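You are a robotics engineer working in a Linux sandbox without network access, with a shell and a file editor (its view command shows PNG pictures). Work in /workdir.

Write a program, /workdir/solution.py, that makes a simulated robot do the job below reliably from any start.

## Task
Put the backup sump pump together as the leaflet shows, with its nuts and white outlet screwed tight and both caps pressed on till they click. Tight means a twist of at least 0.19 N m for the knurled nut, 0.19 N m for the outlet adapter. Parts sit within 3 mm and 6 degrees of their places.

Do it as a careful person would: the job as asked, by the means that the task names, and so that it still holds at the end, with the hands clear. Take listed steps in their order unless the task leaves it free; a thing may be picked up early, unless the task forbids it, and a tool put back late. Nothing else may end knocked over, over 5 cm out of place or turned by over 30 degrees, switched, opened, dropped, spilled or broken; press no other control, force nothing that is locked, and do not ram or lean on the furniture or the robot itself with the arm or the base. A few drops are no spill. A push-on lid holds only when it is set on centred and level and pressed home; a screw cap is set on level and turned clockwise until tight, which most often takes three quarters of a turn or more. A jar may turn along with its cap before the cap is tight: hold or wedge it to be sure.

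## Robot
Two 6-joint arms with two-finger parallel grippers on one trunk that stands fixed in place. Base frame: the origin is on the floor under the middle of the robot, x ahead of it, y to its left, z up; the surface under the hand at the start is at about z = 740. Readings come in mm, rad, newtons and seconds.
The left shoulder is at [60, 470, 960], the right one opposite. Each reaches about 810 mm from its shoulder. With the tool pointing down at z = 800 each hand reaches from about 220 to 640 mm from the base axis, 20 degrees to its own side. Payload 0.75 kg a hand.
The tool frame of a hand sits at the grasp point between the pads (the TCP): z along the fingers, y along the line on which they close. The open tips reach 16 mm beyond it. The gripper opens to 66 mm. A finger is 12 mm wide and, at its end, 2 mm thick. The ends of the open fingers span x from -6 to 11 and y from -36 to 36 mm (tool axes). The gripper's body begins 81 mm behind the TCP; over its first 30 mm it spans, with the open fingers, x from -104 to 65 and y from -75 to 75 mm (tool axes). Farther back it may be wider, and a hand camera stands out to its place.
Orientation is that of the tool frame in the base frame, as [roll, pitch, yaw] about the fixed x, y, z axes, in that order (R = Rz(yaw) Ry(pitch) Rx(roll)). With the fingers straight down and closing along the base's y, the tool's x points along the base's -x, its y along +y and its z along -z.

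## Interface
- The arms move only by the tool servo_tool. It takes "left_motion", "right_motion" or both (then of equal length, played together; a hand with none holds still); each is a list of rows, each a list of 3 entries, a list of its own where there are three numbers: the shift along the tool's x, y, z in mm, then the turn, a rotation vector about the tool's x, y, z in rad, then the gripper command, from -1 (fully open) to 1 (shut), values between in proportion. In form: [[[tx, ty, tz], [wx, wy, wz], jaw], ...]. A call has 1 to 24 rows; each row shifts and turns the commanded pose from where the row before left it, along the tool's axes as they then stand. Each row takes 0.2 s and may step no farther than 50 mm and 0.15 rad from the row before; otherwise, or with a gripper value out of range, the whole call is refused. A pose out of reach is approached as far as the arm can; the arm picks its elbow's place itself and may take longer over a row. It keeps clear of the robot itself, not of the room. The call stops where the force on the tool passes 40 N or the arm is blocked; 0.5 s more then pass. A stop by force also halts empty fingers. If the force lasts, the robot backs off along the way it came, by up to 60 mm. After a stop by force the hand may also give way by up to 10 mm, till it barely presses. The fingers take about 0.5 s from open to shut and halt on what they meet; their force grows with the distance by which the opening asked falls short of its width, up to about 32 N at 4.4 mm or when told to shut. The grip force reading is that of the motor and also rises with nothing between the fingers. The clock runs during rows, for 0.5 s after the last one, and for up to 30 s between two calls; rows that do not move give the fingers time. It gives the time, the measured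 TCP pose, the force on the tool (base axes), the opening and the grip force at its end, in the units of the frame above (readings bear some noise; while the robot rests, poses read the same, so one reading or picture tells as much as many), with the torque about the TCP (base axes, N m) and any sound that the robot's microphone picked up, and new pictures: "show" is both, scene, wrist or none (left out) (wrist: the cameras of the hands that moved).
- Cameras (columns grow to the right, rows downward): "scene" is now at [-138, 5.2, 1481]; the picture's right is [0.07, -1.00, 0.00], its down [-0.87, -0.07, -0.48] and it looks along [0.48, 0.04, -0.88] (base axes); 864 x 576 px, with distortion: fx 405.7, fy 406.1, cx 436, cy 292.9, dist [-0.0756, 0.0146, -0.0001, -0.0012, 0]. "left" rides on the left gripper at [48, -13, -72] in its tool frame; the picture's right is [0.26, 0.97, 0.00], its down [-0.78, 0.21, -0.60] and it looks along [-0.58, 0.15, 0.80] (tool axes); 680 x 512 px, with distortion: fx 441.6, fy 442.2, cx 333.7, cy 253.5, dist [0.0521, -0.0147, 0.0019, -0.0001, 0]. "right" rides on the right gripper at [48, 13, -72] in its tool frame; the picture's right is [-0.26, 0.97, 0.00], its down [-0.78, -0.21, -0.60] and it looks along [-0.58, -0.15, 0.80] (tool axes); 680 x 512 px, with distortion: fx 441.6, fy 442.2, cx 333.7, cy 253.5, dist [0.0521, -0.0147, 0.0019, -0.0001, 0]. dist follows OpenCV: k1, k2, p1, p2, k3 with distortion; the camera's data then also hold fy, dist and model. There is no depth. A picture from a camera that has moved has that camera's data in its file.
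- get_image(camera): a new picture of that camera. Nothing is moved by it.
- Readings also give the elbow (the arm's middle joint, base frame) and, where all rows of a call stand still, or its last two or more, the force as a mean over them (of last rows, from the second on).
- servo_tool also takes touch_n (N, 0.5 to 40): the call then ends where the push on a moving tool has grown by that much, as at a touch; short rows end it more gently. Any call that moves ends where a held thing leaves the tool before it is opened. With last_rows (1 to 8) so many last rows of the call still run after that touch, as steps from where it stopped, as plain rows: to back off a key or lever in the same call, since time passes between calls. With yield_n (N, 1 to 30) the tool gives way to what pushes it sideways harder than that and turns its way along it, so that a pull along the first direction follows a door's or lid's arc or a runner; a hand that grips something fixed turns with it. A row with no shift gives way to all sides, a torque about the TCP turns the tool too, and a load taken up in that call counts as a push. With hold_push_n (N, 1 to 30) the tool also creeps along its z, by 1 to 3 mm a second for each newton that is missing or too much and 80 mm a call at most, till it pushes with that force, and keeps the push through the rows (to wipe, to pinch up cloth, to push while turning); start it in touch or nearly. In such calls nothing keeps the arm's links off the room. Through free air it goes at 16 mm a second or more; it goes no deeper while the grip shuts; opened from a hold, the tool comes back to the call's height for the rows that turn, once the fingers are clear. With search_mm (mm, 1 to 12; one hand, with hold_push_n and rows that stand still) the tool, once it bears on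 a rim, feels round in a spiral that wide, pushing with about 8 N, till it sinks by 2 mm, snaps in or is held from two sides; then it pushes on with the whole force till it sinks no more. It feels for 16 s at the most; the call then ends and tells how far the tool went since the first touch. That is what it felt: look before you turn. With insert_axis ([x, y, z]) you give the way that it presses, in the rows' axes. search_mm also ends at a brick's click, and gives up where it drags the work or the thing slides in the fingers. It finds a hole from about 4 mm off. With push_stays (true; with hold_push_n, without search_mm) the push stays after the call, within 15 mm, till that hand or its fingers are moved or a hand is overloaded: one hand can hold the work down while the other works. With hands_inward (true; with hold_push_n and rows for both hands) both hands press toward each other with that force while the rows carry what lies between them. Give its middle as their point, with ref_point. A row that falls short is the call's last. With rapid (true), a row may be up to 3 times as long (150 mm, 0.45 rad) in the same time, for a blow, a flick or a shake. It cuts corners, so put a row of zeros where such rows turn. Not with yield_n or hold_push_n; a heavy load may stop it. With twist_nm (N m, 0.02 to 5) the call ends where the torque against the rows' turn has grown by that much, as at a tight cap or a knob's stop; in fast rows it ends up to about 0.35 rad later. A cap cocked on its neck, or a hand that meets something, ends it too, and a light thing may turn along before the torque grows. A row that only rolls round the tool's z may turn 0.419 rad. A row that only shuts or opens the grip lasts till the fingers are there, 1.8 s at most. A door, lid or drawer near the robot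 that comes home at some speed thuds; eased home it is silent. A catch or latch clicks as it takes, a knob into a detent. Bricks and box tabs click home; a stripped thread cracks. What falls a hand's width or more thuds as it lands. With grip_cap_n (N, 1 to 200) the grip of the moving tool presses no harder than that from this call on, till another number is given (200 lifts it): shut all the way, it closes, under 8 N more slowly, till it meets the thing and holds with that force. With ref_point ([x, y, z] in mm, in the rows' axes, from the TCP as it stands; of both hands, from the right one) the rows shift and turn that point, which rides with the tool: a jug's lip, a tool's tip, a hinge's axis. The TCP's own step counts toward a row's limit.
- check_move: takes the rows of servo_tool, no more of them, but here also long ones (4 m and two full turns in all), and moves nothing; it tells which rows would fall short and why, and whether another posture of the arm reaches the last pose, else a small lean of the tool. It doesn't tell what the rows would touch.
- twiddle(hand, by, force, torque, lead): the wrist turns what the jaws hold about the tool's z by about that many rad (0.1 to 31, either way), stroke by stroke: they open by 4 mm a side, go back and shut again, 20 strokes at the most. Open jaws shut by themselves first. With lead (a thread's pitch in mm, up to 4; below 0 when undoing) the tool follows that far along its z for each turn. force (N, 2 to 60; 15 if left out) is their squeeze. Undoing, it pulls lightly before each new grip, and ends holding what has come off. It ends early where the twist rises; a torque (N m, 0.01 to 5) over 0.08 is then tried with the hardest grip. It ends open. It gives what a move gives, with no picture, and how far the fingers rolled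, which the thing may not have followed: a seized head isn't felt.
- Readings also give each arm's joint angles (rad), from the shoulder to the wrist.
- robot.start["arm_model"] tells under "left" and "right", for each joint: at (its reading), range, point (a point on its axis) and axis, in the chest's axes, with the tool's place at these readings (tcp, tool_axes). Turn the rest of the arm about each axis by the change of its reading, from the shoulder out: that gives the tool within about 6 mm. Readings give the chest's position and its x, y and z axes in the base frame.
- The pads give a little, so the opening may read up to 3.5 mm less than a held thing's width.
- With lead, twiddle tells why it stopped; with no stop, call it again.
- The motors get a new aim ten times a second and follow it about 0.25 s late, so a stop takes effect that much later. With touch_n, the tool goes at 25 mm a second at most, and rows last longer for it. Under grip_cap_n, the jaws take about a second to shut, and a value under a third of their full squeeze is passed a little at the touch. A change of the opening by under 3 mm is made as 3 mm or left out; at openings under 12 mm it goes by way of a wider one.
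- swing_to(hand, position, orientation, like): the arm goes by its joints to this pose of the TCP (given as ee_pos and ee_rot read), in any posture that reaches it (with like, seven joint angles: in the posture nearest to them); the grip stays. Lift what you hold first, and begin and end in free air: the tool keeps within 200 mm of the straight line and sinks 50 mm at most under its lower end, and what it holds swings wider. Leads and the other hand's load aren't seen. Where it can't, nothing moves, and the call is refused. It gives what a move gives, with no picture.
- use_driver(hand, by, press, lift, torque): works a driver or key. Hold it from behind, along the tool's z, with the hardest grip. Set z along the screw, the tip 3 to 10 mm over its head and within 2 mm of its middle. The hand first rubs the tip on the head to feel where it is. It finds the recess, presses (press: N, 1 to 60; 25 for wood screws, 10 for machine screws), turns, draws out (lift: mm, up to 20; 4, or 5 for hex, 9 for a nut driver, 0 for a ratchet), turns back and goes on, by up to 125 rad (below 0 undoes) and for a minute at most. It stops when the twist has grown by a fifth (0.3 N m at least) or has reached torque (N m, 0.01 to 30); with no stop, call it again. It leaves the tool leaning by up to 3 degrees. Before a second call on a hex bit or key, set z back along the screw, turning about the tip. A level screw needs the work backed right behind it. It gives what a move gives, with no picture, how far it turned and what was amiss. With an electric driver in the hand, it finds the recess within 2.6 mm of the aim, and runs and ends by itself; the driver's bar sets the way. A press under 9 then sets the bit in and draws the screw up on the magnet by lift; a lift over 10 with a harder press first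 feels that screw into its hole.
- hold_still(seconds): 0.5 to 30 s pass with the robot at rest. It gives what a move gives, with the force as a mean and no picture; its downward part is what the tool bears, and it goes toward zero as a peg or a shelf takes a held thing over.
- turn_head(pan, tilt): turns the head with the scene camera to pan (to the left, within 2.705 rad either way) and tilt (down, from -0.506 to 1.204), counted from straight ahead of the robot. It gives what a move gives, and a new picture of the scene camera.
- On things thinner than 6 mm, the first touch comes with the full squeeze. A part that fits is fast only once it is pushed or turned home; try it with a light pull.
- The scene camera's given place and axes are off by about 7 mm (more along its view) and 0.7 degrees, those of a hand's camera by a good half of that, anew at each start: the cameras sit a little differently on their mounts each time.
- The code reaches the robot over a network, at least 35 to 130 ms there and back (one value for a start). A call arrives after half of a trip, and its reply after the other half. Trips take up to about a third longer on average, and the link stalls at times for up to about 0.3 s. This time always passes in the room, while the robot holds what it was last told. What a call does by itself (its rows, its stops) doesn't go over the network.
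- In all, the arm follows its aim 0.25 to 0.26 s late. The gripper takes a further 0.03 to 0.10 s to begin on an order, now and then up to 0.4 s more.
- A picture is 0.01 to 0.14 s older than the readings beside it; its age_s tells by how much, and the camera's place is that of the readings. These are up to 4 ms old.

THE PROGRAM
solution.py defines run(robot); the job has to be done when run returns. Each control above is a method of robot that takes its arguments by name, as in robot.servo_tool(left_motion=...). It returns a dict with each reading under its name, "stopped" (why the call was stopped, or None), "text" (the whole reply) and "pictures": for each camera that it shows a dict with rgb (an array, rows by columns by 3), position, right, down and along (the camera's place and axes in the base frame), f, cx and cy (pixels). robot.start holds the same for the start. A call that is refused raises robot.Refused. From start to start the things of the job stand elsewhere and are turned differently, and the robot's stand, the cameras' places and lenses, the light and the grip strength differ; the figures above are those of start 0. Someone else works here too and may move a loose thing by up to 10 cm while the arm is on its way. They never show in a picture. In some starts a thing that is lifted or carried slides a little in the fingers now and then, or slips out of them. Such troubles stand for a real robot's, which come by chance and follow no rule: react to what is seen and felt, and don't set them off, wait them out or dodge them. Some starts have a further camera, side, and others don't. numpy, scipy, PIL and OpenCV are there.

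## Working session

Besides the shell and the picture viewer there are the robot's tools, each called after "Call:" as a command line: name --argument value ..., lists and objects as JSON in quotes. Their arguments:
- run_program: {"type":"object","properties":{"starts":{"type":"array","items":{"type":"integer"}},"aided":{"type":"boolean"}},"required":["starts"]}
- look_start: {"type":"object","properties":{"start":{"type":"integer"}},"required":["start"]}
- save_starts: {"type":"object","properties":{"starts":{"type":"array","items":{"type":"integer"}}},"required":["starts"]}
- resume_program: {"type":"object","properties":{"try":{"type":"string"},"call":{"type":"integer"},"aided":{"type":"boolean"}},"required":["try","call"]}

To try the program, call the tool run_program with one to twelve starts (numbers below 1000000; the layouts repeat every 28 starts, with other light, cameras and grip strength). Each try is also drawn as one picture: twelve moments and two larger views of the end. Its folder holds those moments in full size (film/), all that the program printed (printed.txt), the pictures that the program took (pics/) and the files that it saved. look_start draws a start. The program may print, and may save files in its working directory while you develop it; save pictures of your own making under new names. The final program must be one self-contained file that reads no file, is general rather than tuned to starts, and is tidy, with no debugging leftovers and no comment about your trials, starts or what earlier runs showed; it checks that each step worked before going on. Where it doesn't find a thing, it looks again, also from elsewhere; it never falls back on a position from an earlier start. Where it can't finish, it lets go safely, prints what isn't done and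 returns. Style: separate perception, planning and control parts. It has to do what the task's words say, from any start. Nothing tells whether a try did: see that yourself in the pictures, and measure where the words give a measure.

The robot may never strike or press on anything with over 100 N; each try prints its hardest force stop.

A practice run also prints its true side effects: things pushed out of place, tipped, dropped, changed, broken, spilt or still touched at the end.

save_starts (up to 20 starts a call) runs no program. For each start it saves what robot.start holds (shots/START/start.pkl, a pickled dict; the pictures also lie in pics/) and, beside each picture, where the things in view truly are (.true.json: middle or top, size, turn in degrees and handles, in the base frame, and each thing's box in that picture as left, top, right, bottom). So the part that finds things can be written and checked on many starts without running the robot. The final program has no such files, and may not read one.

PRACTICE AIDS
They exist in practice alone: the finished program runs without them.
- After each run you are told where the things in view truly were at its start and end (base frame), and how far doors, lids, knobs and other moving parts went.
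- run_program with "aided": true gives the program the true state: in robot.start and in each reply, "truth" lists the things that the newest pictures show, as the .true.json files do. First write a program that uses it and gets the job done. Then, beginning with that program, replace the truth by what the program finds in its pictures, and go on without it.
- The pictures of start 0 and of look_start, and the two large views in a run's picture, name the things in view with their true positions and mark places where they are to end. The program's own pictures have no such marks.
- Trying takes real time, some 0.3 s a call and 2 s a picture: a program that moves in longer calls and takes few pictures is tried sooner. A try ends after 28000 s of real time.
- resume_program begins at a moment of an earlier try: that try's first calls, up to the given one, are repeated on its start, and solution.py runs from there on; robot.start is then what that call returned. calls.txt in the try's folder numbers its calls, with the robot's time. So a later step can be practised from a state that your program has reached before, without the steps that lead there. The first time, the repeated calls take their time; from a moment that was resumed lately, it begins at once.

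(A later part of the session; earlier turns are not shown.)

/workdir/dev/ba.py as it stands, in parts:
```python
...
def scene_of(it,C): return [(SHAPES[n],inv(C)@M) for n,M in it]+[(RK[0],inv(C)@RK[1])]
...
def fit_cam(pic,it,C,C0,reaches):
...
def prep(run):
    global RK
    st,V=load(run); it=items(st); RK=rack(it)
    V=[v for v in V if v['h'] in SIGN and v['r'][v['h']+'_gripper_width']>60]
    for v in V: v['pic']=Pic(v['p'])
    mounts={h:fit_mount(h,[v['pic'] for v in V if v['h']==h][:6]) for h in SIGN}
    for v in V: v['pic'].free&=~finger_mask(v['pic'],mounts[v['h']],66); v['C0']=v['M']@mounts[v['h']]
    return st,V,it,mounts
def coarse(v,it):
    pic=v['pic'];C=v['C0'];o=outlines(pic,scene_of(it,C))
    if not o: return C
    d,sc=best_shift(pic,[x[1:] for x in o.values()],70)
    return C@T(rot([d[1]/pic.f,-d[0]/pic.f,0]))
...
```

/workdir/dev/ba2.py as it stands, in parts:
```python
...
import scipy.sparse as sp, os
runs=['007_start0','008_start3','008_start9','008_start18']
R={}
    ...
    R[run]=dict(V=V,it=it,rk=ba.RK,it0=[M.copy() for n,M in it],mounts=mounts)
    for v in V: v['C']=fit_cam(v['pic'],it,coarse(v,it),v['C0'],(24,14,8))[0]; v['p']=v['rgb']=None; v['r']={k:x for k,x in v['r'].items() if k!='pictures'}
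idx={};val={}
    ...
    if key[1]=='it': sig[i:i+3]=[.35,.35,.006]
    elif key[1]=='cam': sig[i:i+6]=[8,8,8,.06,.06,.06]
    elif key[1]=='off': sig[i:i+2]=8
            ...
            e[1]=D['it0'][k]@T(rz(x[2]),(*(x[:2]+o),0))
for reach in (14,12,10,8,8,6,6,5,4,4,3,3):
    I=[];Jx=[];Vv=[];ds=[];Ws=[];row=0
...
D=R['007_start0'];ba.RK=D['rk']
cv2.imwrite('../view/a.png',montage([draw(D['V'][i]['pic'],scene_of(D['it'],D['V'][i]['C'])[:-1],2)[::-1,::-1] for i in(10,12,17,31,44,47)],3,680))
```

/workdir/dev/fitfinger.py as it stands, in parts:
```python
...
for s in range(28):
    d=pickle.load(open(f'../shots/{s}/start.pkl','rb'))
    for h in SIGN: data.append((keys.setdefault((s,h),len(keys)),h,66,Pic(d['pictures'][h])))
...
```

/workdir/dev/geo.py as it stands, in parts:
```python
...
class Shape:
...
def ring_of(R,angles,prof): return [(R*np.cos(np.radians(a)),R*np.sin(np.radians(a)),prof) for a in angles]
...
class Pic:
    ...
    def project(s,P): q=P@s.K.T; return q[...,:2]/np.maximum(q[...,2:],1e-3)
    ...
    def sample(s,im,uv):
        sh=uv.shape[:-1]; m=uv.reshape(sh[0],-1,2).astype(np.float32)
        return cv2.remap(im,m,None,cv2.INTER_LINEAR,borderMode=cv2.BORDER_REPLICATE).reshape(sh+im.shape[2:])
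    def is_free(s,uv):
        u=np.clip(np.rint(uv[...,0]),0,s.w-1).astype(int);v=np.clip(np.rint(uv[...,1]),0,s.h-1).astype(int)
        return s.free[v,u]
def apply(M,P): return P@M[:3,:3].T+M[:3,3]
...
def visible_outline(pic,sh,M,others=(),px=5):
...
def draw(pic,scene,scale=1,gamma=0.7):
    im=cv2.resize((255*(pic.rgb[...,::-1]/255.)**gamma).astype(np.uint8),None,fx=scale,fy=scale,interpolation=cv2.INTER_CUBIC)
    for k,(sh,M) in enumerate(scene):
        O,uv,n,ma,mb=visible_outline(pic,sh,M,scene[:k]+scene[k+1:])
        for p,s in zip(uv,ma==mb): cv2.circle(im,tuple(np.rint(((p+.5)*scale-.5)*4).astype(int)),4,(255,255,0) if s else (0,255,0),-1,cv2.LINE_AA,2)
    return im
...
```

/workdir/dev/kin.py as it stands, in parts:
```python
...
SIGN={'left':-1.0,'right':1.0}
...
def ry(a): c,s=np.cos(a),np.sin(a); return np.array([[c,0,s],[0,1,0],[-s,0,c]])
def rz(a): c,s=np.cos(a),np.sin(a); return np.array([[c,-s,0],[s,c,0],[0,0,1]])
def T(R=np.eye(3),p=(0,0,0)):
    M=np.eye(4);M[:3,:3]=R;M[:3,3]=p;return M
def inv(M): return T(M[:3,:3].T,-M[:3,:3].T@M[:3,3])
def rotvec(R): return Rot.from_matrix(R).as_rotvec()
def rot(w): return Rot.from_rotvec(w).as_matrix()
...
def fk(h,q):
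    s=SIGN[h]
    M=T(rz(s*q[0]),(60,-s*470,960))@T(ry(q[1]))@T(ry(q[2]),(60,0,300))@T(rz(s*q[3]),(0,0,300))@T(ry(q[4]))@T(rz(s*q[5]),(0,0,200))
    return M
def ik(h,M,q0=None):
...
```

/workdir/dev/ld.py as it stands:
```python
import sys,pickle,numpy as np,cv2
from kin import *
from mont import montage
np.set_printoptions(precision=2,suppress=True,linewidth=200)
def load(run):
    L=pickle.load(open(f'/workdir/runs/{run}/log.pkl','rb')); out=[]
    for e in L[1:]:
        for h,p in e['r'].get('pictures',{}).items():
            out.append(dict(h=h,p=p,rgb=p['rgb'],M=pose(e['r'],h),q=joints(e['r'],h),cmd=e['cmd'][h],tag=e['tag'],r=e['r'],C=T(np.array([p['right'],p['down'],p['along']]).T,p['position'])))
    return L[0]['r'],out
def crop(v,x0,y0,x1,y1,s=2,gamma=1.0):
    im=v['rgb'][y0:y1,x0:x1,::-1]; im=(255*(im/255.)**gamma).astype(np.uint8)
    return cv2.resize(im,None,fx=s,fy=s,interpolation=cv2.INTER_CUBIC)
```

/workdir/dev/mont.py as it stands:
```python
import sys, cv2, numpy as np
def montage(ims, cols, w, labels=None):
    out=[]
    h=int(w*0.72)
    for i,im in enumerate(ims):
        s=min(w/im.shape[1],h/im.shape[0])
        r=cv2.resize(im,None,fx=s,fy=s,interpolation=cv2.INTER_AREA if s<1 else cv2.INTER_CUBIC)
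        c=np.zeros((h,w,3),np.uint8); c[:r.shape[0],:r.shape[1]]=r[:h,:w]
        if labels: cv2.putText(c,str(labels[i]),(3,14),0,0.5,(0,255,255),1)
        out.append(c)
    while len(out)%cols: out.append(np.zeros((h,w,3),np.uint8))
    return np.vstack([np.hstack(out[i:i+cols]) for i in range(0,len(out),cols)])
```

View /workdir/view/a.png

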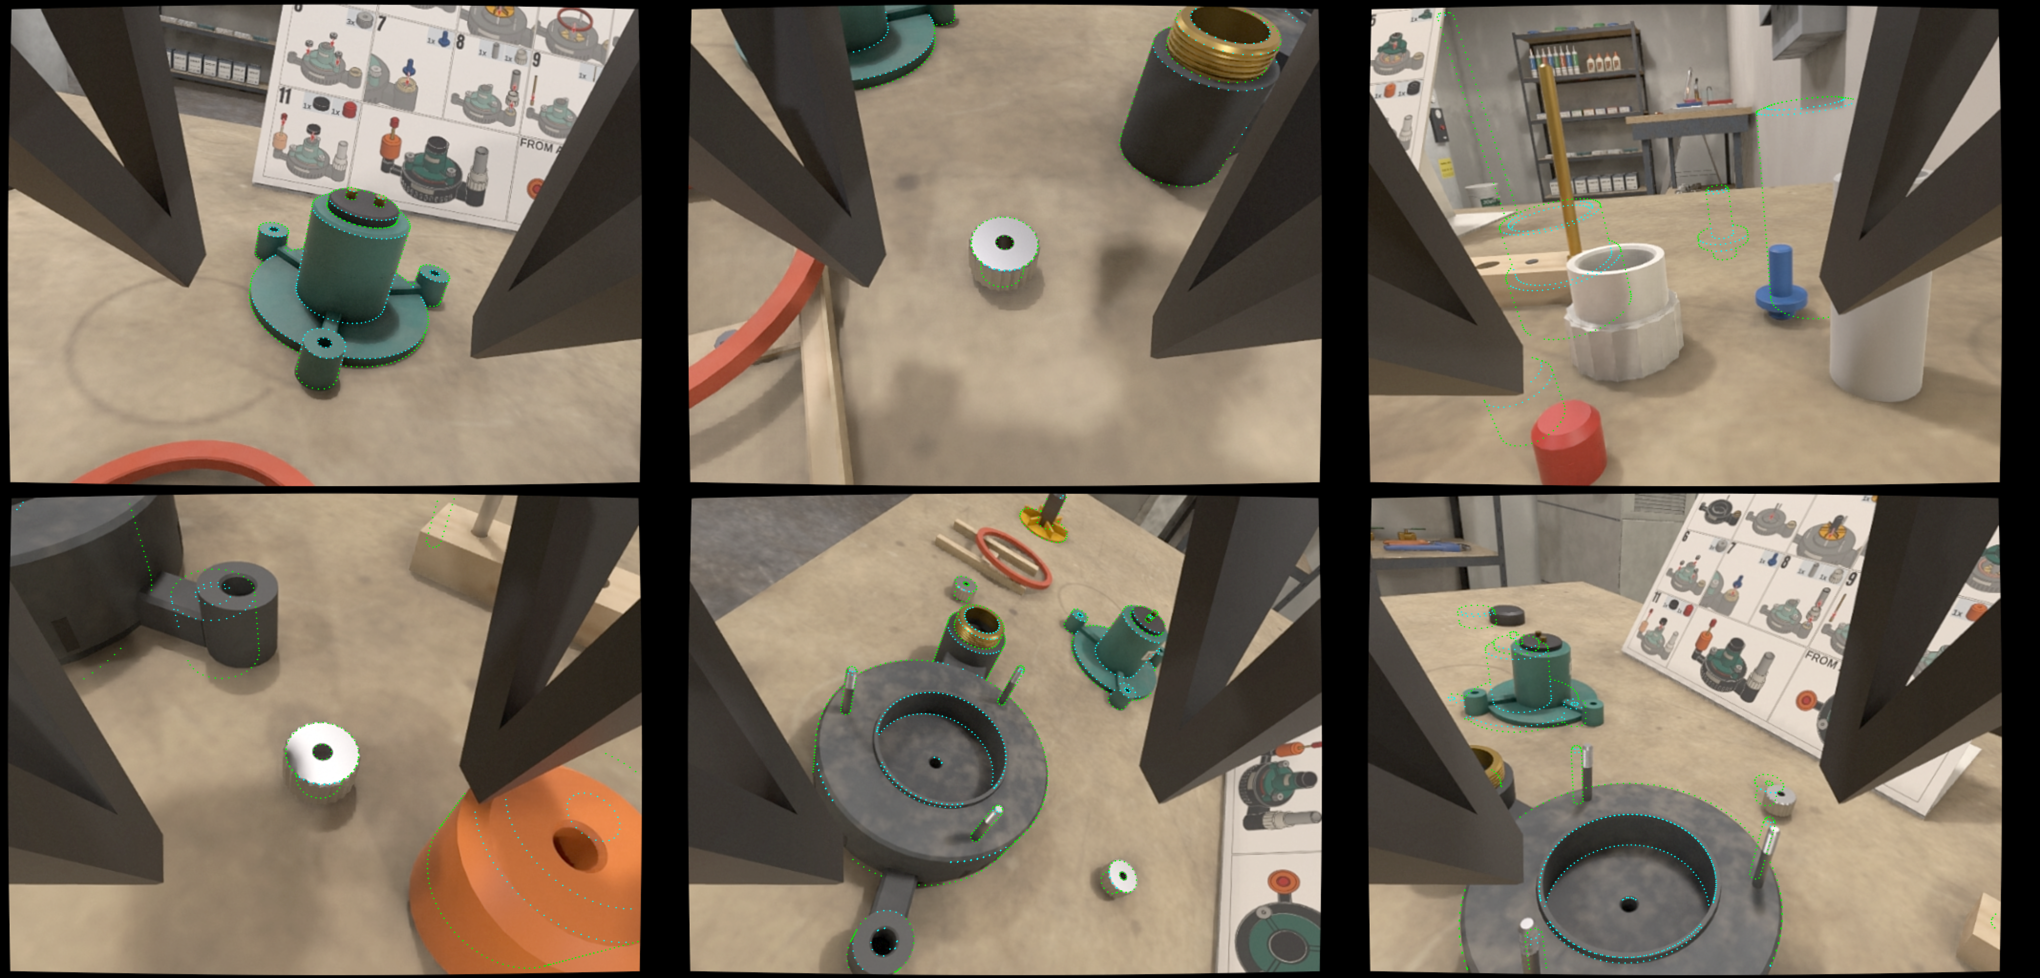

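```bash
cd /workdir/dev; cat > errm.py <<'E'
from ld import *
from geo import *
from scipy.optimize import least_squares
D=pickle.load(open('ba2.pkl','rb'))
def jac(h,q):
    M=fk(h,q);J=np.zeros((6,6))
    for i in range(6):
        d=np.zeros(6);d[i]=1e-5;N=fk(h,q+d);J[:3,i]=(N[:3,3]-M[:3,3])/1e-5;J[3:,i]=rotvec(N[:3,:3]@M[:3,:3].T)/1e-5
    return J
for run in list(D)[1:]:
  for h in SIGN:
    print(run,h)
    for v in [v for v in D[run]['V'] if v['h']==h and v['qual']>0.7 and np.sqrt(np.trace(v['cov'][3:,3:]))<0.004][:11]:
        Tt=v['C']@inv(D[run]['mounts'][h]); qt=ik(h,Tt); q=ik(h,v['M']);qc=ik(h,v['cmd'])
        if run!='008_start18': print('  q',q,'true-read',np.degrees(qt-q),'cmd-read',np.degrees(qc-q),Tt[:3,3]-v['M'][:3,3])
E
python3 errm.py
```

```text
008_start3 left
  q [ 0.55  0.59  1.12  0.23  1.2  -2.75] true-read [ 1.52  1.03 -1.35 -4.69  1.24  2.16] cmd-read [-0.22  0.06  0.05  0.26 -0.74 -0.6 ] [-0.39  0.13 -5.78]
  q [ 1.08  0.18  1.82 -0.2   1.1   0.33] true-read [ 0.93  1.2  -0.91 -4.06  1.06  0.85] cmd-read [-0.17 -1.16  0.5   0.35 -0.15 -0.19] [ 6.8   0.64 -1.13]
  q [0.92 0.62 1.1  0.15 1.29 1.6 ] true-read [ 1.39  1.22 -1.07 -4.57  1.14  1.48] cmd-read [-0.09  0.03  0.05  0.48 -0.29  0.32] [ 0.97  1.87 -7.7 ]
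  q [ 0.42  0.15  1.88 -0.09  0.7   2.43] true-read [ 1.72  0.96 -0.91 -4.69  0.87  1.96] cmd-read [-0.09 -1.16  0.71 -0.5  -0.54 -0.02] [ 1.47 -3.73 -1.95]
  q [ 1.15  0.42  1.5  -0.2   1.28  1.03] true-read [ 1.04  1.41 -1.32 -3.83  1.4   0.84] cmd-read [ 0.26 -1.75 -0.16 -0.53 -0.01  0.43] [ 5.3  -0.46 -1.71]
  q [0.87 0.19 1.94 0.5  0.45 1.46] true-read [ 1.32  1.11 -0.84 -5.47  0.92  2.34] cmd-read [-0.01 -1.7   0.14  0.07 -0.43  0.64] [-4.62 -1.96 -8.48]
  q [ 0.35  0.1   1.82 -0.3   1.31 -0.8 ] true-read [ 1.77  0.88 -0.68 -3.99  0.92  2.43] cmd-read [-0.14 -1.21 -1.09 -0.32  0.3  -0.14] [4.22 0.45 2.19]
  q [ 0.81  0.44  1.35 -0.29  1.13 -2.12] true-read [ 1.08  1.16 -1.12 -4.02  1.29  1.33] cmd-read [-0.13 -1.7  -0.2  -0.67  0.03  0.18] [ 3.74  0.24 -0.79]
  q [0.96 0.52 1.11 0.15 1.28 1.68] true-read [ 1.33  1.33 -1.11 -4.49  0.99  1.41] cmd-read [ 0.13 -0.2  -1.18  0.15  0.18  0.22] [ 2.09  0.79 -8.54]
  q [ 0.39 -0.28  2.49  0.49  0.41  0.72] true-read [ 2.17  1.51 -1.25 -5.57  0.38  3.23] cmd-read [ 0.04 -1.12  0.26  0.18 -0.44  0.02] [-0.37 -5.95 -4.28]
  q [ 0.73  0.05  1.78 -0.21  0.91 -1.83] true-read [ 1.37  1.08 -0.77 -4.52  0.96  1.93] cmd-read [ 0.07 -0.06 -1.16 -0.32  0.24 -0.45] [ 3.45 -0.45 -1.72]
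008_start3 right
  q [ 0.98  0.48  1.4  -0.35  0.76 -1.71] true-read [-0.86  0.29 -0.89  1.84  1.71  0.67] cmd-read [-0.21  0.46 -0.33 -0.05 -0.29 -0.09] [ 3.36 -5.24 -0.92]
  q [ 0.83  0.84  0.6   0.07  1.69 -1.02] true-read [-0.79  1.13 -2.42  1.31  2.62  0.92] cmd-read [-0.14 -0.14  0.74  0.18 -0.67  0.19] [ 0.82 -4.09  1.79]
  q [1.1  0.79 0.87 0.01 1.03 2.  ] true-read [-0.87  0.3  -1.12  1.78  1.97  0.21] cmd-read [ 0.11 -1.38  0.5  -0.11 -0.46  0.2 ] [ 2.72 -4.03  1.33]
  q [1.15 0.67 0.95 0.06 1.47 0.77] true-read [-1.1  -0.19 -0.27  1.49  1.62  0.26] cmd-read [-0.07 -0.81 -0.3   0.25 -0.46  0.22] [ 2.85 -6.06  3.4 ]
  q [ 0.87  0.72  0.94 -0.09  1.07 -2.35] true-read [-0.62  0.65 -1.64  1.52  2.26  1.14] cmd-read [ 0.06 -0.31 -1.07 -0.17 -0.24 -0.1 ] [ 0.62 -2.82  0.35]
  q [ 0.69  0.61  1.1   0.23  1.43 -1.14] true-read [-0.67  0.74 -1.47  1.05  2.08  0.7 ] cmd-read [-0.1  -2.05 -0.03  0.4   0.38  0.21] [ 0.77 -2.31  1.86]
  q [1.02 0.62 1.08 0.13 1.72 1.42] true-read [-0.99  0.17 -0.71  1.37  1.6   0.35] cmd-read [-0.05 -1.64 -0.68 -0.06  0.42  0.24] [ 1.89 -3.6   3.81]
  q [ 0.89  0.64  1.23  0.03  0.6  -2.65] true-read [-0.64  0.48 -1.46  1.89  2.47  1.1 ] cmd-read [-0.11 -0.47 -0.41  0.13  0.17 -0.26] [ 1.72 -2.45  0.08]
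  q [ 1.18  0.62  1.26 -0.3   0.67  2.56] true-read [-0.93  0.02 -0.62  2.25  1.21 -0.61] cmd-read [ 0.2  -2.1  -0.14 -0.74  0.05  0.31] [ 5.06 -4.07  0.52]
  q [ 1.17  0.79  0.69 -0.1   1.16  2.35] true-read [-0.88 -0.33  0.48  1.17  0.55  1.03] cmd-read [-0.24  0.1  -2.24  0.59  0.89 -0.48] [ 4.52 -5.5  -0.81]
  q [ 0.77  0.05  1.85 -0.02  1.47 -0.45] true-read [-1.09  0.81 -1.29  1.16  1.8   0.71] cmd-read [-0.01 -1.42  0.25  0.07  0.09 -0.24] [ 1.66 -1.14  2.31]
008_start9 left
  q [ 0.84  0.25  1.67 -0.19  1.15  0.31] true-read [ 0.08  0.65 -0.75 -1.48  1.14  1.82] cmd-read [ 0.1   0.76  0.24 -0.   -0.41 -0.32] [ 3.31  2.9  -0.29]
  q [ 0.93  0.54  1.17 -0.52  1.05  2.96] true-read [ 0.3   0.62 -0.65 -1.59  0.72  1.85] cmd-read [ 0.24  0.52 -0.85  0.04  0.09 -0.13] [ 2.05  0.27 -0.39]
  q [0.69 0.81 0.75 0.15 1.44 1.63] true-read [ 0.46  1.12 -1.86 -1.9   1.52  2.65] cmd-read [-0.05 -0.1   0.41  0.16 -0.4  -0.36] [ 1.27  1.24 -2.47]
  q [ 0.29  0.28  1.7  -0.07  0.75  2.38] true-read [ 0.72  0.59 -0.64 -2.08  0.8   2.89] cmd-read [ 0.07 -0.93  0.03 -0.91 -0.02  0.74] [ 0.42 -1.31 -1.85]
  q [ 0.9   0.56  1.26 -0.19  1.36  0.99] true-read [ 0.09  0.55 -0.81 -1.46  1.15  1.77] cmd-read [ 0.01 -2.37  0.65 -0.46 -0.35  0.43] [3.14 2.9  0.51]
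  q [ 0.25  0.24  1.63 -0.3   1.35 -0.82] true-read [ 0.7   0.55 -0.4  -2.03  0.65  2.7 ] cmd-read [-0.19 -1.49 -1.24 -0.31  0.44 -0.16] [1.5  1.52 0.33]
  q [ 0.38  0.65  0.95  0.03  1.38 -2.37] true-read [ 0.63  0.92 -1.43 -2.11  1.3   2.7 ] cmd-read [-0.07 -0.2  -1.59  0.18  0.44 -0.35] [ 0.91  0.82 -1.49]
  q [ 0.59  0.58  1.13 -0.27  1.22 -2.15] true-read [ 0.59  0.62 -0.77 -2.    0.85  2.51] cmd-read [ 0.04 -2.2   0.33 -0.92 -0.49  0.46] [ 1.22  0.22 -0.16]
  q [0.74 0.7  0.79 0.15 1.41 1.7 ] true-read [ 0.43  0.96 -1.37 -1.8   1.17  2.48] cmd-read [ 0.14 -0.46 -0.79  0.23 -0.    0.4 ] [ 1.3   1.04 -3.28]
  q [ 0.28 -0.12  2.34  0.52  0.41  0.69] true-read [ 0.67  0.64 -0.37 -2.22  0.53  2.99] cmd-read [-0.39 -1.49  0.32 -0.04 -0.16 -0.25] [-1.69 -1.95 -3.78]
  q [ 0.51  0.15  1.64 -0.21  0.94 -1.83] true-read [ 0.52  0.6  -0.47 -1.95  0.72  2.46] cmd-read [ 0.16 -0.33 -0.96 -0.27  0.09 -0.27] [ 1.33  0.85 -1.73]
008_start9 right
  q [0.99 0.51 1.45 0.43 0.54 0.76] true-read [-1.68 -0.5   0.66  4.65 -0.03 -0.88] cmd-read [-0.2   0.08 -0.16  0.49 -0.79 -0.26] [ 8.5  -5.63  4.08]
  q [ 1.08  0.7   1.01 -0.12  1.1   0.24] true-read [-1.64 -0.66  1.01  4.4  -0.32 -0.58] cmd-read [ 0.04  0.18 -0.19 -0.18 -0.   -0.35] [ 1.55 -4.43 -0.16]
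  q [ 0.84  0.74  0.98 -0.22  0.78 -1.87] true-read [-1.72 -0.45  0.7   4.53 -0.28 -0.81] cmd-read [-0.06 -0.13  0.41 -0.39 -1.24 -0.22] [ 4.81 -7.88 -1.19]
  q [ 1.1   0.66  1.01 -0.22  1.34 -1.14] true-read [-1.61 -0.75  1.21  4.15 -0.62 -0.53] cmd-read [ 0.08 -2.05  1.74 -0.19 -0.75  0.44] [-0.21 -3.95 -1.86]
  q [ 0.93  0.75  0.8  -0.18  1.41 -0.61] true-read [-1.66 -0.74  1.26  4.28 -0.51 -0.66] cmd-read [ 0.09 -0.43 -1.17  0.17  0.43  0.37] [-0.03 -3.87 -1.63]
  q [ 1.1   0.67  1.16 -0.1   0.91  0.69] true-read [-1.65 -0.52  0.66  4.39 -0.03 -0.78] cmd-read [ 0.05 -2.28  0.09 -0.03 -0.3   0.35] [ 3.28 -4.92  0.52]
  q [1.01 0.83 0.76 0.07 1.25 0.58] true-read [-1.64 -0.62  0.92  4.3  -0.17 -0.47] cmd-read [ 0.22 -0.38 -1.07  0.43  0.11 -0.34] [ 2.22 -3.27  2.71]
  q [1.17 0.94 0.58 0.11 1.65 0.45] true-read [-1.58 -1.39  2.6   4.23 -1.24 -0.67] cmd-read [-0.03 -0.37 -1.08  0.14  0.34 -0.25] [ 0.21 -2.32  2.58]
  q [0.96 0.9  0.75 0.23 1.1  0.7 ] true-read [-1.74 -0.47  0.59  4.54  0.2  -0.72] cmd-read [ 0.03 -2.68  0.57  0.31 -0.67 -0.19] [ 4.5  -3.87  4.88]
  q [0.99 0.89 0.76 0.29 0.91 1.26] true-read [-1.68 -0.61  0.91  4.57 -0.07 -0.84] cmd-read [ 0.04 -0.4  -1.08  0.27 -0.04  0.03] [ 6.5  -4.95  4.89]
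  q [0.88 0.57 1.31 0.44 0.83 0.21] true-read [-1.68 -0.51  0.65  4.32  0.02 -0.58] cmd-read [-0.08 -0.4  -0.91  0.55 -0.44  0.17] [ 6.04 -4.03  5.83]
008_start18 left
008_start18 right
```

```bash
cd /workdir/dev; cat > errm.py <<'E'
from ld import *
from geo import *
from scipy.optimize import least_squares
D=pickle.load(open('ba2.pkl','rb'))
def frames(h,q,L=np.zeros(4)):
    s=SIGN[h];Fs=[];M=T(np.eye(3),(60,-s*470,960))
    for R,p in((rz(s*q[0]),(0,0,0)),(ry(q[1]),(0,0,0)),(ry(q[2]),(60,0,300+L[0])),(rz(s*q[3]),(0,0,200)),(ry(q[4]),(0,0,100+L[1])),(rz(s*q[5]),(0,0,105))):
        M=M@T(R,p);Fs.append(M)
    return Fs+[M@T(np.eye(3),(0,0,95+L[2]))]
def grav(h,q):
    F=frames(h,q);ax=[2,1,1,2,1,2];s=SIGN[h];sg=[s,1,1,s,1,s]
    cs=[(1,.8,apply(F[1],np.array([20,0,200]))),(2,.4,apply(F[2],np.array([0,0,100]))),(3,.45,apply(F[3],np.array([0,0,60]))),(5,.9,apply(F[5],np.array([0,0,0])))]
    return np.array([sum(sg[i]*F[i][:3,ax[i]]@np.cross(c-F[i][:3,3],[0,0,-9.81*m/1000]) for k,m,c in cs if k>=i) for i in range(6)])
def model(h,v,x,use):
    q=ik(h,v['M']);e=ik(h,v['cmd'])-q
    qq=q+x[:6]+x[12:18]*grav(h,q)+x[24:30]*np.clip(e/np.radians([.1,1,.7,.4,.4,.3]),-1,1)+x[33:39]*np.sin(q)+x[39:45]*np.cos(q)
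    B=T(np.eye(3),(60,-SIGN[h]*470,960))
    return B@T(rot(x[9:12]),x[6:9])@inv(B)@frames(h,qq,x[30:33])[-1]@T(rot(x[21:24]),x[18:21])
groups=dict(off=(0,6,.04),basep=(6,9,3),baser=(9,12,.01),sag=(12,18,.01),toolp=(18,21,2),toolr=(21,24,.01),lash=(24,30,.005),link=(30,33,2),ecc=(33,45,.01))
def fit(run,h,use,show=False):
    V=[v for v in D[run]['V'] if v['h']==h and v['qual']>0.7 and np.sqrt(np.trace(v['cov'][3:,3:]))<0.006 and np.linalg.norm(v['cmd'][:3,3]-v['M'][:3,3])<30]
    sig=np.zeros(45)
    for u in use: a,b,s=groups[u];sig[a:b]=s
    k=sig>0
    Ls=[np.linalg.cholesky(np.linalg.inv(v['cov']+np.diag([.4]*3+[.002]*3)**2)).T for v in V]
    def res(z,raw=False):
        x=np.zeros(45);x[k]=z*sig[k];r=[]
        for v,L in zip(V,Ls):
            E=inv(model(h,v,x,use)@D[run]['mounts'][h])@v['C'];e=np.r_[E[:3,3],rotvec(E[:3,:3])];r.append(e if raw else L@e)
        return np.array(r) if raw else np.r_[np.ravel(r),z]
    o=least_squares(res,np.zeros(k.sum()),loss='soft_l1',max_nfev=8);x=np.zeros(45);x[k]=o.x*sig[k]
    r=res(o.x,True)
    if show: print(run,h,len(V),' '.join(f"{u}{x[groups[u][0]:groups[u][1]]*(57.3 if groups[u][2]<.5 else 1)}" for u in use))
    return np.r_[np.median(np.linalg.norm(r[:,:3],axis=1)),57.3*np.median(np.linalg.norm(r[:,3:],axis=1))],x
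if __name__=='__main__':
    for use in(['off'],['off','toolp','toolr'],['off','toolp','toolr','sag'],['off','toolp','toolr','basep','baser'],['off','toolp','toolr','basep','baser','sag'],['off','toolp','toolr','basep','baser','sag','lash'],['off','toolp','toolr','basep','baser','sag','ecc','link']):
        print(use,np.ravel([fit(run,h,use,len(use)==6)[0] for run in list(D)[1:] for h in SIGN]),flush=True)
E
time timeout 570 python3 errm.py
```

```text
['off'] [2.02 0.42 2.01 0.39 1.7  0.17 0.74 0.15 1.07 0.18 0.51 0.1 ]
['off', 'toolp', 'toolr'] [2.35 0.45 1.66 0.37 1.66 0.15 0.68 0.16 1.02 0.17 0.44 0.09]
['off', 'toolp', 'toolr', 'sag'] [2.35 0.44 1.65 0.39 1.67 0.17 0.67 0.15 1.01 0.2  0.4  0.09]
['off', 'toolp', 'toolr', 'basep', 'baser'] [1.76 0.35 0.93 0.27 0.46 0.09 0.44 0.11 0.67 0.13 0.36 0.1 ]
008_start3 left 23 off[ 1.14 -0.02 -0.24 -3.8   1.01  1.27] toolp[ 0.11 -0.11  0.91] toolr[ 0.07  0.04 -0.08] basep[ 3.7  -2.91 -1.29] baser[ 0.37 -0.59 -0.07] sag[0.   0.05 0.06 0.21 0.21 0.  ]
008_start3 right 22 off[-0.14  0.61 -0.63  0.81  1.63  1.49] toolp[-0.03 -0.03  0.34] toolr[-0.13  0.19  0.08] basep[ 4.59 -1.4  -0.56] baser[ 0.82  0.09 -0.01] sag[ 0.   -0.01  0.03  0.42  0.47  0.  ]
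008_start9 left 23 off[ 0.36  0.65 -0.08 -1.76  0.59  2.23] toolp[0.12 0.18 0.04] toolr[-0.02  0.01 -0.14] basep[ 0.6  -1.01  0.11] baser[ 0.14 -0.05 -0.02] sag[ 0.   -0.04 -0.02 -0.02  0.02  0.  ]
008_start9 right 21 off[-1.44 -0.25  0.3   4.26 -0.1  -0.46] toolp[ 0.35  0.03 -0.03] toolr[ 0.07  0.05 -0.03] basep[ 0.14 -1.85  0.15] baser[ 0.06  0.04 -0.09] sag[-0.    0.01 -0.    0.07 -0.   -0.  ]
008_start18 left 23 off[ 0.54  0.08 -0.01 -1.76  0.33 -0.06] toolp[-0.07  0.05  0.28] toolr[0.11 0.05 0.  ] basep[ 1.17 -1.77  0.06] baser[ 0.25 -0.11 -0.03] sag[-0.    0.   -0.01  0.04  0.01 -0.  ]
008_start18 right 22 off[-0.25  0.21  0.19  1.   -0.03 -0.88] toolp[0.02 0.19 0.2 ] toolr[-0.03 -0.04 -0.05] basep[ 0.56 -1.33  0.65] baser[ 0.06 -0.07 -0.02] sag[ 0.   -0.   -0.05  0.15  0.08 -0.  ]
['off', 'toolp', 'toolr', 'basep', 'baser', 'sag'] [1.46 0.31 1.   0.26 1.05 0.15 0.43 0.11 0.57 0.14 0.3  0.09]
['off', 'toolp', 'toolr', 'basep', 'baser', 'sag', 'lash'] [1.25 0.22 0.91 0.17 1.04 0.15 0.45 0.12 0.77 0.14 0.33 0.09]
['off', 'toolp', 'toolr', 'basep', 'baser', 'sag', 'ecc', 'link'] [1.26 0.26 0.78 0.16 0.84 0.15 0.43 0.1  0.9  0.19 0.3  0.08]
real	1m29.856s
user	1m28.630s
sys	0m0.076s
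```

```bash
cd /workdir/dev; cat > shapes.py <<'E'
STUD=['steel',(2.8,46),(2.8,83),(2.0,84),(0,84)]
LUG=['green',(3.3,0),(10,0),(10,20),(3.3,20),'dark',(3.3,0)]
SHAPES={
'pump housing':Shape((0,0,['dark',(0,0),(76,0),(76,43),(73,46),(45,46),(45,49),(42.5,49),(42.5,22),(4.5,22),(4.5,2)]),
   (118,0,['dark',(0,0),(25,0),(25,49.5),(19.6,49.5),'brass',(19.6,60),(17.8,62),(14.7,62),(14.7,39),'dark',(9,39),(9,10)]),
   (-116,0,['dark',(0,0),(15,0),(15,30),(6.5,30),(5,28.5),(5,5)]),*ring_of(64,(90,210,330),STUD),
   boxes=[((70,-15,0),(98,15,30),0,'dark'),((-105,-9,0),(-70,9,17),0,'dark')]),
'impeller shaft':Shape((0,0,['steel',(0,0),(2.7,0),(4,1.5),(4,74.5),(2.7,76),(0,76)])),
'impeller':Shape((0,0,['yellow',(4.3,0),(38,0),(38,3),(12,3),'dark',(12,49.5),(10,52),(4.3,52),(4.3,0)]),boxes=[((12,-1.2,3),(36,1.2,14),np.radians(a),'yellow') for a in range(0,0,60)]),
'seal ring':Shape((0,0,['red',(45.6,0),(53,0),(53,6),(45.6,6),(45.6,0)])),
'pump motor':Shape((0,0,['green',(0,0),(55,0),(55,5.5),(28,5.5),(28,60),(26,62),(20,62),'dark',(20,67),(0,67)]),*ring_of(64,(90,210,330),LUG),
   (8,0,['brass',(2.9,67),(2.9,73),(0,73)]),(-8,0,['brass',(2.9,67),(2.9,73),(0,73)])),
'check poppet':Shape((0,0,['blue',(0,0),(7,0),(7,8),(13.5,8),(13.5,12.5),(6,12.5),(6,37),(5,38),(0,38)])),
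'riser pipe':Shape((0,0,['grey',(13,0),(15.5,0),(16.7,1.2),(16.7,78.8),(15.5,80),(13,80),(13,0)])),
'float rod':Shape((0,0,['brass',(0,0),(2.7,0),(4,1.5),(4,16),(6,16),(6,19),(4,19),(4,133.5),(2.7,135),(0,135)])),
'float bumper':Shape((0,0,['dark',(4.5,0),(11,0),(11,14),(4.5,14),(4.5,0)])),
'float':Shape((0,0,['orange',(5.5,0),(19,0),(24,5),(24,45),(19,50),(5.5,50),(5.5,0)])),
'knurled nut':Shape((0,0,['steel',(3,0),(8,0),(8,3.5),(12.1,3.5),(12.1,17),(3,17),'dark',(3,0)])),
'terminal cap':Shape((0,0,['dark',(0,0),(25,0),(25,16.5),(21.5,20),(0,20)])),
'outlet adapter':Shape((0,0,['white',(20,0),(25.5,0),(25.5,24),(21.5,24),(21.5,47),(18,47),(17,45.5),(17,25),(11,25),'dark',(11,12)])),
'float stop':Shape((0,0,['red',(0,0),(10.5,0),(10.5,16),(8,19),(0,19)])),
}
E
sed -i "s/^OFF=.*/OFF={'pump housing':(6,0),'pump motor':(0,9.8)}/" ba.py
python3 - <<'E'
import re
s=open('ba2.py').read()
s=s.replace("""    for v in V: v['C']=fit_cam(v['pic'],it,coarse(v,it),v['C0'],(24,14,8))[0]; v['p']""","""    import errm
    X_={h:errm.fit(run,h,['off','basep','baser'])[1] for h in SIGN}
    for v in V: v['cmd']=v['cmd'] if np.linalg.norm(v['cmd'][:3,3]-v['M'][:3,3])<30 else v['M']; v['C0']=errm.model(v['h'],v,X_[v['h']],0)@mounts[v['h']]; v['C']=fit_cam(v['pic'],it,v['C0'],v['C0'],(20,14,8,5))[0]; v['p']""")
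s=s.replace("for reach in (14,12,10,8,8,6,6,5,4,4,3,3)","for reach in (6,5,4,4,3,3,3)").replace("sig[i:i+6]=[8,8,8,.06,.06,.06]","sig[i:i+6]=[2,2,2,.01,.01,.01]")
s=s.replace("""cv2.imwrite('../view/a.png',montage([draw(D['V'][i]['pic'],scene_of(D['it'],D['V'][i]['C'])[:-1],2)[::-1,::-1] for i in(10,12,17,31,44,47)],3,680))""",
"""ims=[]
for i,name in ((47,'pump housing'),(12,'pump housing'),(31,'pump housing'),(32,'knurled nut'),(17,'check poppet'),(17,'outlet adapter'),(25,'float rod'),(10,'pump motor'),(1,'terminal cap')):
    v=D['V'][i];sc=scene_of(D['it'],v['C'])[:-1];im=draw(v['pic'],sc,4)
    o=[visible_outline(v['pic'],*sc[k])[1] for k in range(len(sc)) if D['it'][k][0]==name];uv=max(o,key=len)*4
    a=np.maximum(uv.min(0)-30,0).astype(int);b=(uv.max(0)+30).astype(int); ims.append(im[a[1]:b[1],a[0]:b[0]][::-1,::-1])
cv2.imwrite('../view/a.png',montage(ims,3,660))""")
open('ba2.py','w').write(s)
E
time timeout 570 python3 ba2.py
```

```text
6 0.654; 5 0.818; 4 0.833; 4 0.824; 3 0.855; 3 0.849; 3 0.848; 
pump housing: r76>76.0 z43>43.5 r73>74.0 z46>45.5 r45>43.8 z49>48.1 r42.5>41.9 z22>23.5 r4.5>4.4 [118]R118>118.1 [118]r25>24.9 [118]z49.5>49.4 [118]r19.6>19.6 [118]z60>60.1 [118]r17.8>18.4 [118]z62>61.5 [118]r14.7>14.7 [118]z39>43.5 [118]r9>7.4 [118]z10>9.6 [116]R116>116.0 [2]t180>0.0 [116]r15>14.9 [116]z30>29.4 [116]r6.5>6.5 [116]r5>6.4 [116]z28.5>28.2 [116]z5>8.2 [64]r2.8>2.8 [64]z46>45.7 [64]R64>64.0 [3]t90>0.0 [64]z83>82.0 [64]r2>1.9 [64]z84>83.8 [4]t-150>-0.0 [5]t-30>0.0 
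impeller shaft: r2.7>2.7 r4>3.9 z1.5>2.3 z74.5>74.2 
impeller: r4.3>4.2 r38>38.0 z3>2.9 r12>11.9 z49.5>48.9 r10>10.0 
seal ring: r45.6>45.7 r53>53.0 z6>5.4 
pump motor: r55>55.0 z5.5>5.6 r28>27.8 z60>60.2 r26>26.4 z62>61.9 r20>19.9 z67>66.7 [64]r3.3>3.3 [64]R64>64.0 [1]t90>-0.1 [64]r10>10.1 [64]z20>19.7 [2]t-150>-0.1 [3]t-30>-0.1 [8]r2.9>2.9 [8]z67>68.1 [8]R8>8.0 [8]z73>72.8 [5]t180>-0.0 
check poppet: r7>6.3 z8>8.2 r13.5>13.3 z12.5>12.1 r6>5.8 z37>36.5 r5>5.1 
riser pipe: r13>13.0 r15.5>15.9 r16.7>16.7 z1.2>0.8 z78.8>78.4 
float rod: r2.7>2.7 r4>3.9 z1.5>1.1 z16>18.0 r6>6.4 z19>18.0 z133.5>133.5 
float bumper: r4.5>4.3 r11>11.0 z14>13.5 
float: r5.5>5.6 r19>18.9 r24>23.9 z5>4.7 z45>44.7 z50>49.8 
knurled nut: r3>2.9 z3.5>3.9 r12.1>11.6 z17>16.5 
terminal cap: r25>24.6 z16.5>17.0 r21.5>19.9 
outlet adapter: r25.5>25.8 z24>23.9 r21.5>21.5 z47>46.7 r18>17.9 r17>16.9 z45.5>45.1 z25>24.8 r11>10.7 z12>8.1 
float stop: r10.5>10.4 z16>15.5 r8>7.9 z19>18.7 
pump housing: OFF [ 5.91 -0.06] 
pump motor: OFF [-0.1  10.26] 
real	1m3.809s
user	1m3.004s
sys	0m2.083s
```

View /workdir/view/a.png

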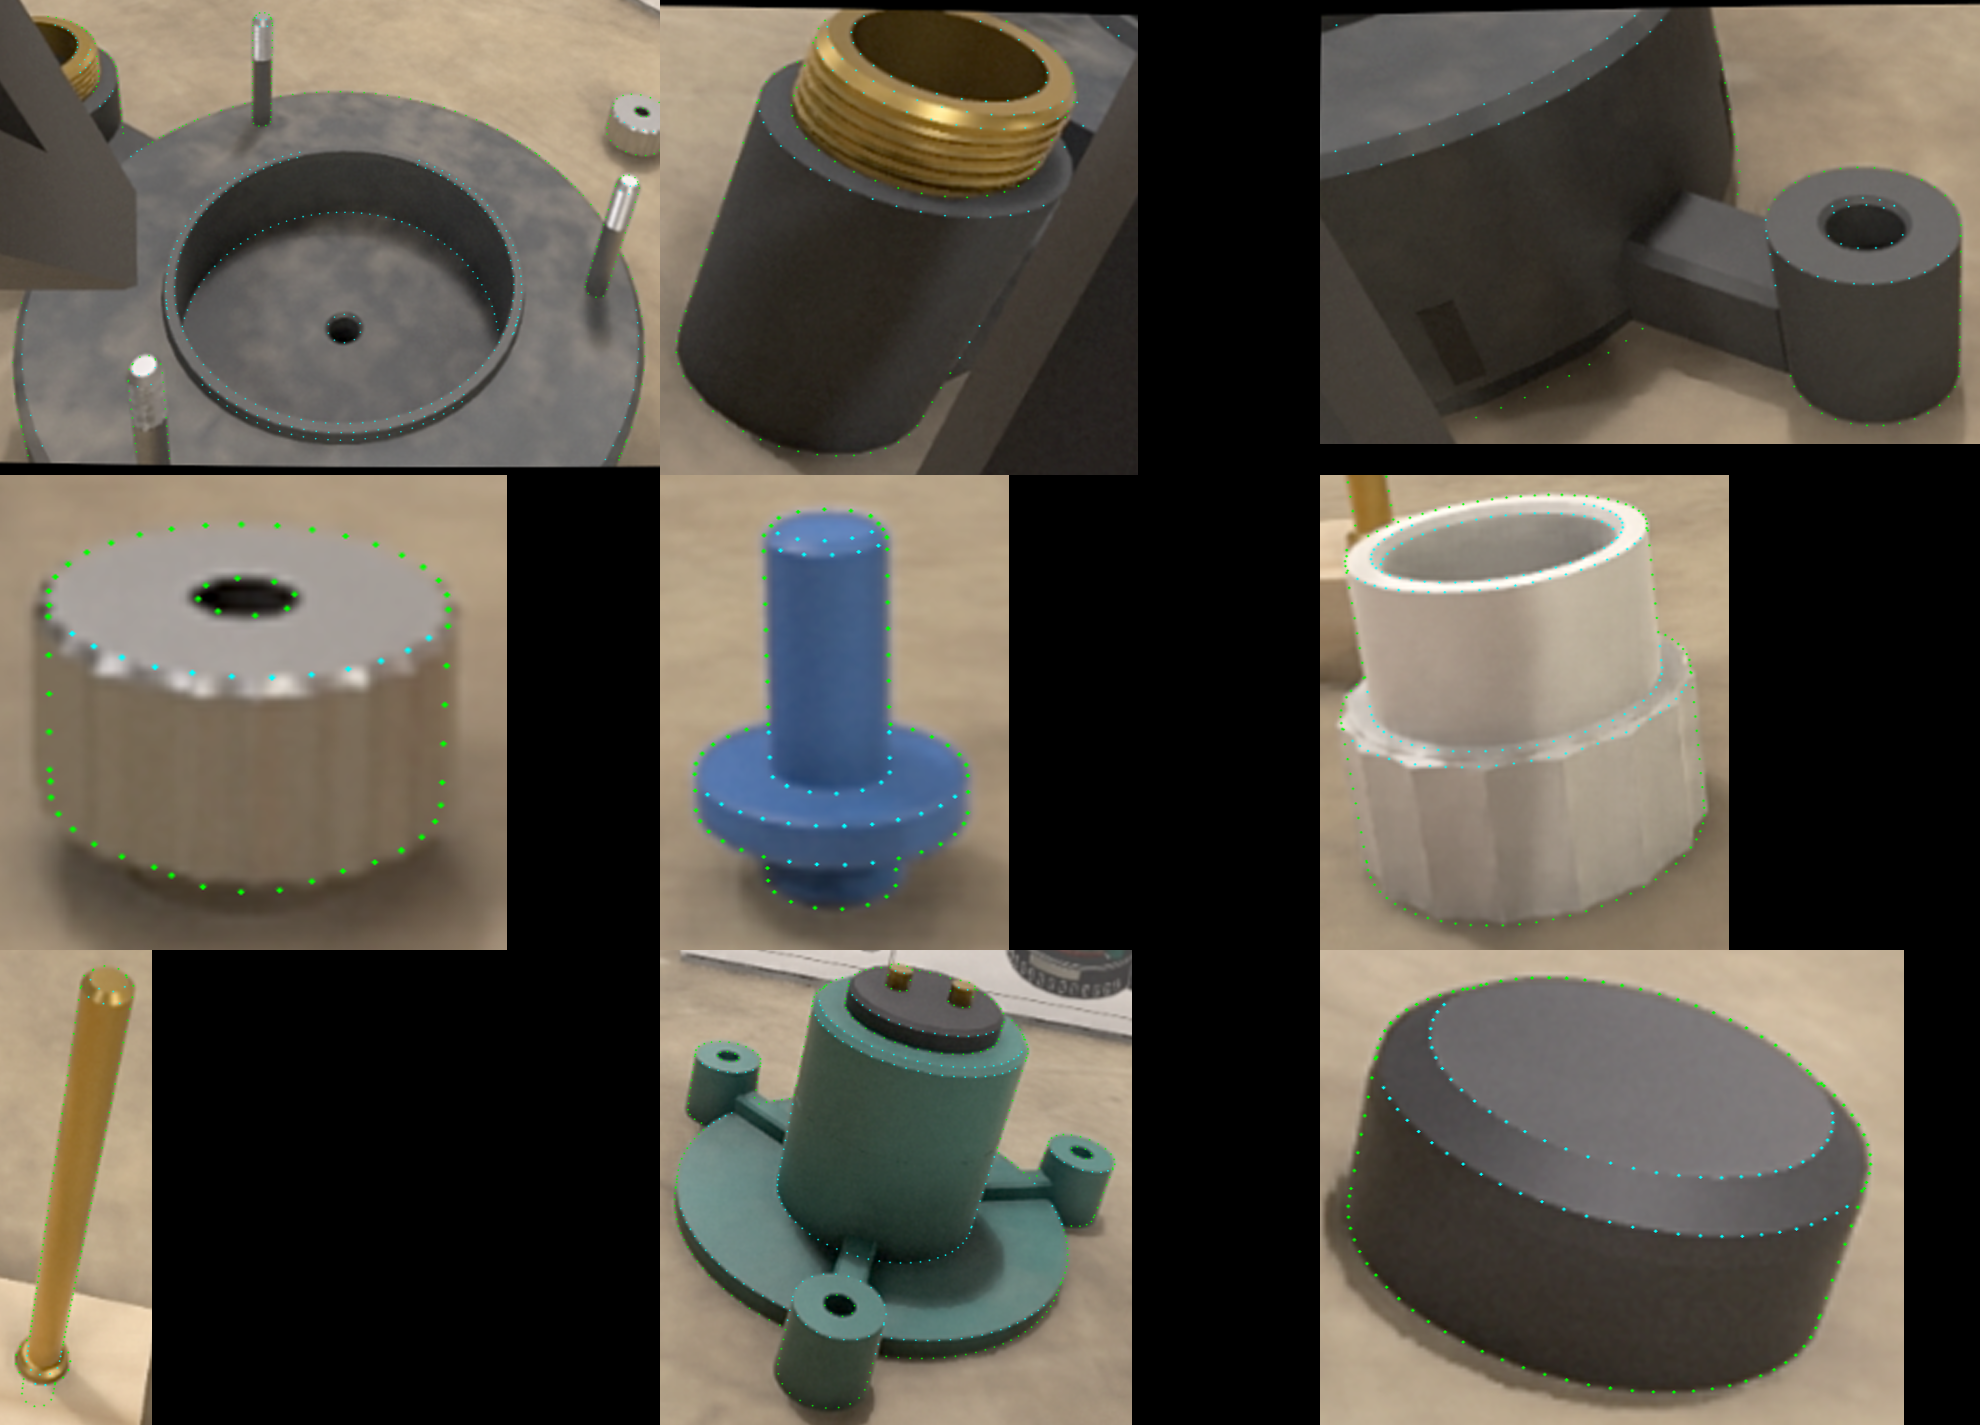

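```bash
cd /workdir/dev; cat > topv.py <<'E'
from ld import *
from geo import *
import ba
D=pickle.load(open('ba2.pkl','rb'))
def top(pic,C,z=740,x0=-100,x1=1000,y0=-750,y1=850,s=1.0):
    X,Y=np.meshgrid(np.arange(x1,x0,-s),np.arange(y1,y0,-s),indexing='ij')
    P=apply(inv(C),np.stack([X,Y,0*X+z],-1));uv=pic.project(P)
    ok=pic.is_free(uv)&(P[...,2]>10); return pic.sample(pic.rgb,uv),ok,np.linalg.norm(P,axis=-1)
st,V,it,mounts=ba.prep('007_start0');V=V[:13]+V[21:]
best=None
for v,w in zip(V,D['007_start0']['V']):
    if w['qual']<0.6: continue
    im,ok,d=top(v['pic'],w['C']); d=np.where(ok,d/(w['C'][2,3]-740),1e9)
    if best is None: best=d;out=im*0
    k=(d<=best)&ok;out[k]=im[k];best=np.minimum(best,d)
out=np.ascontiguousarray(out[...,::-1])
for x in range(-100,1000,100): cv2.line(out,(0,1000-x),(1600,1000-x),(255,255,0),1);cv2.putText(out,str(x),(0,1000-x),0,.6,(0,255,255),2)
for y in range(-700,850,100): cv2.line(out,(850-y,0),(850-y,1100),(255,255,0),1);cv2.putText(out,str(y),(850-y,20),0,.6,(0,255,255),2)
cv2.imwrite('../view/a.png',out[:900])
# deck edge from two scene cameras
def ray(s,c,uv):
    p=pickle.load(open(f'../shots/{s}/start.pkl','rb'))['pictures'][c];K=np.array([[p['f'],0,p['cx']],[0,p['fy'],p['cy']],[0,0,1]])
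    u=cv2.undistortPoints(np.array([[uv]],float),K,np.array(p['dist']))[0,0]
    return p['position'],u[0]*p['right']+u[1]*p['down']+p['along']
for z in (800,820,840,860):
    o,d=ray(0,'scene',(430,312));a=o+d*(z-o[2])/d[2]
    o,d=ray(7,'scene',((1620-1440)*1.8,(531-345)*1.8));b=o+d*(z-o[2])/d[2]
    print(z,a,b)
for uv in ((152,284),(758,322),(205,140),(620,97),(356,3),(536,17)):
    o,d=ray(0,'scene',uv);print(uv,o+d*(740-o[2])/d[2])
E
python3 topv.py
```

```text
800 [194.06  41.24 800.  ] [ 41.33 -45.39 800.  ]
820 [184.31  40.19 820.  ] [ 71.18 -41.67 820.  ]
840 [174.56  39.13 840.  ] [101.03 -37.95 840.  ]
860 [164.8   38.07 860.  ] [130.89 -34.23 860.  ]
(152, 284) [244.23 655.42 740.  ]
(758, 322) [ 249.22 -645.4   740.  ]
(205, 140) [697.68 701.93 740.  ]
(620, 97) [ 971.02 -460.97  740.  ]
(356, 3) [1455.41  417.45  740.  ]
(536, 17) [1407.14 -235.92  740.  ]
```

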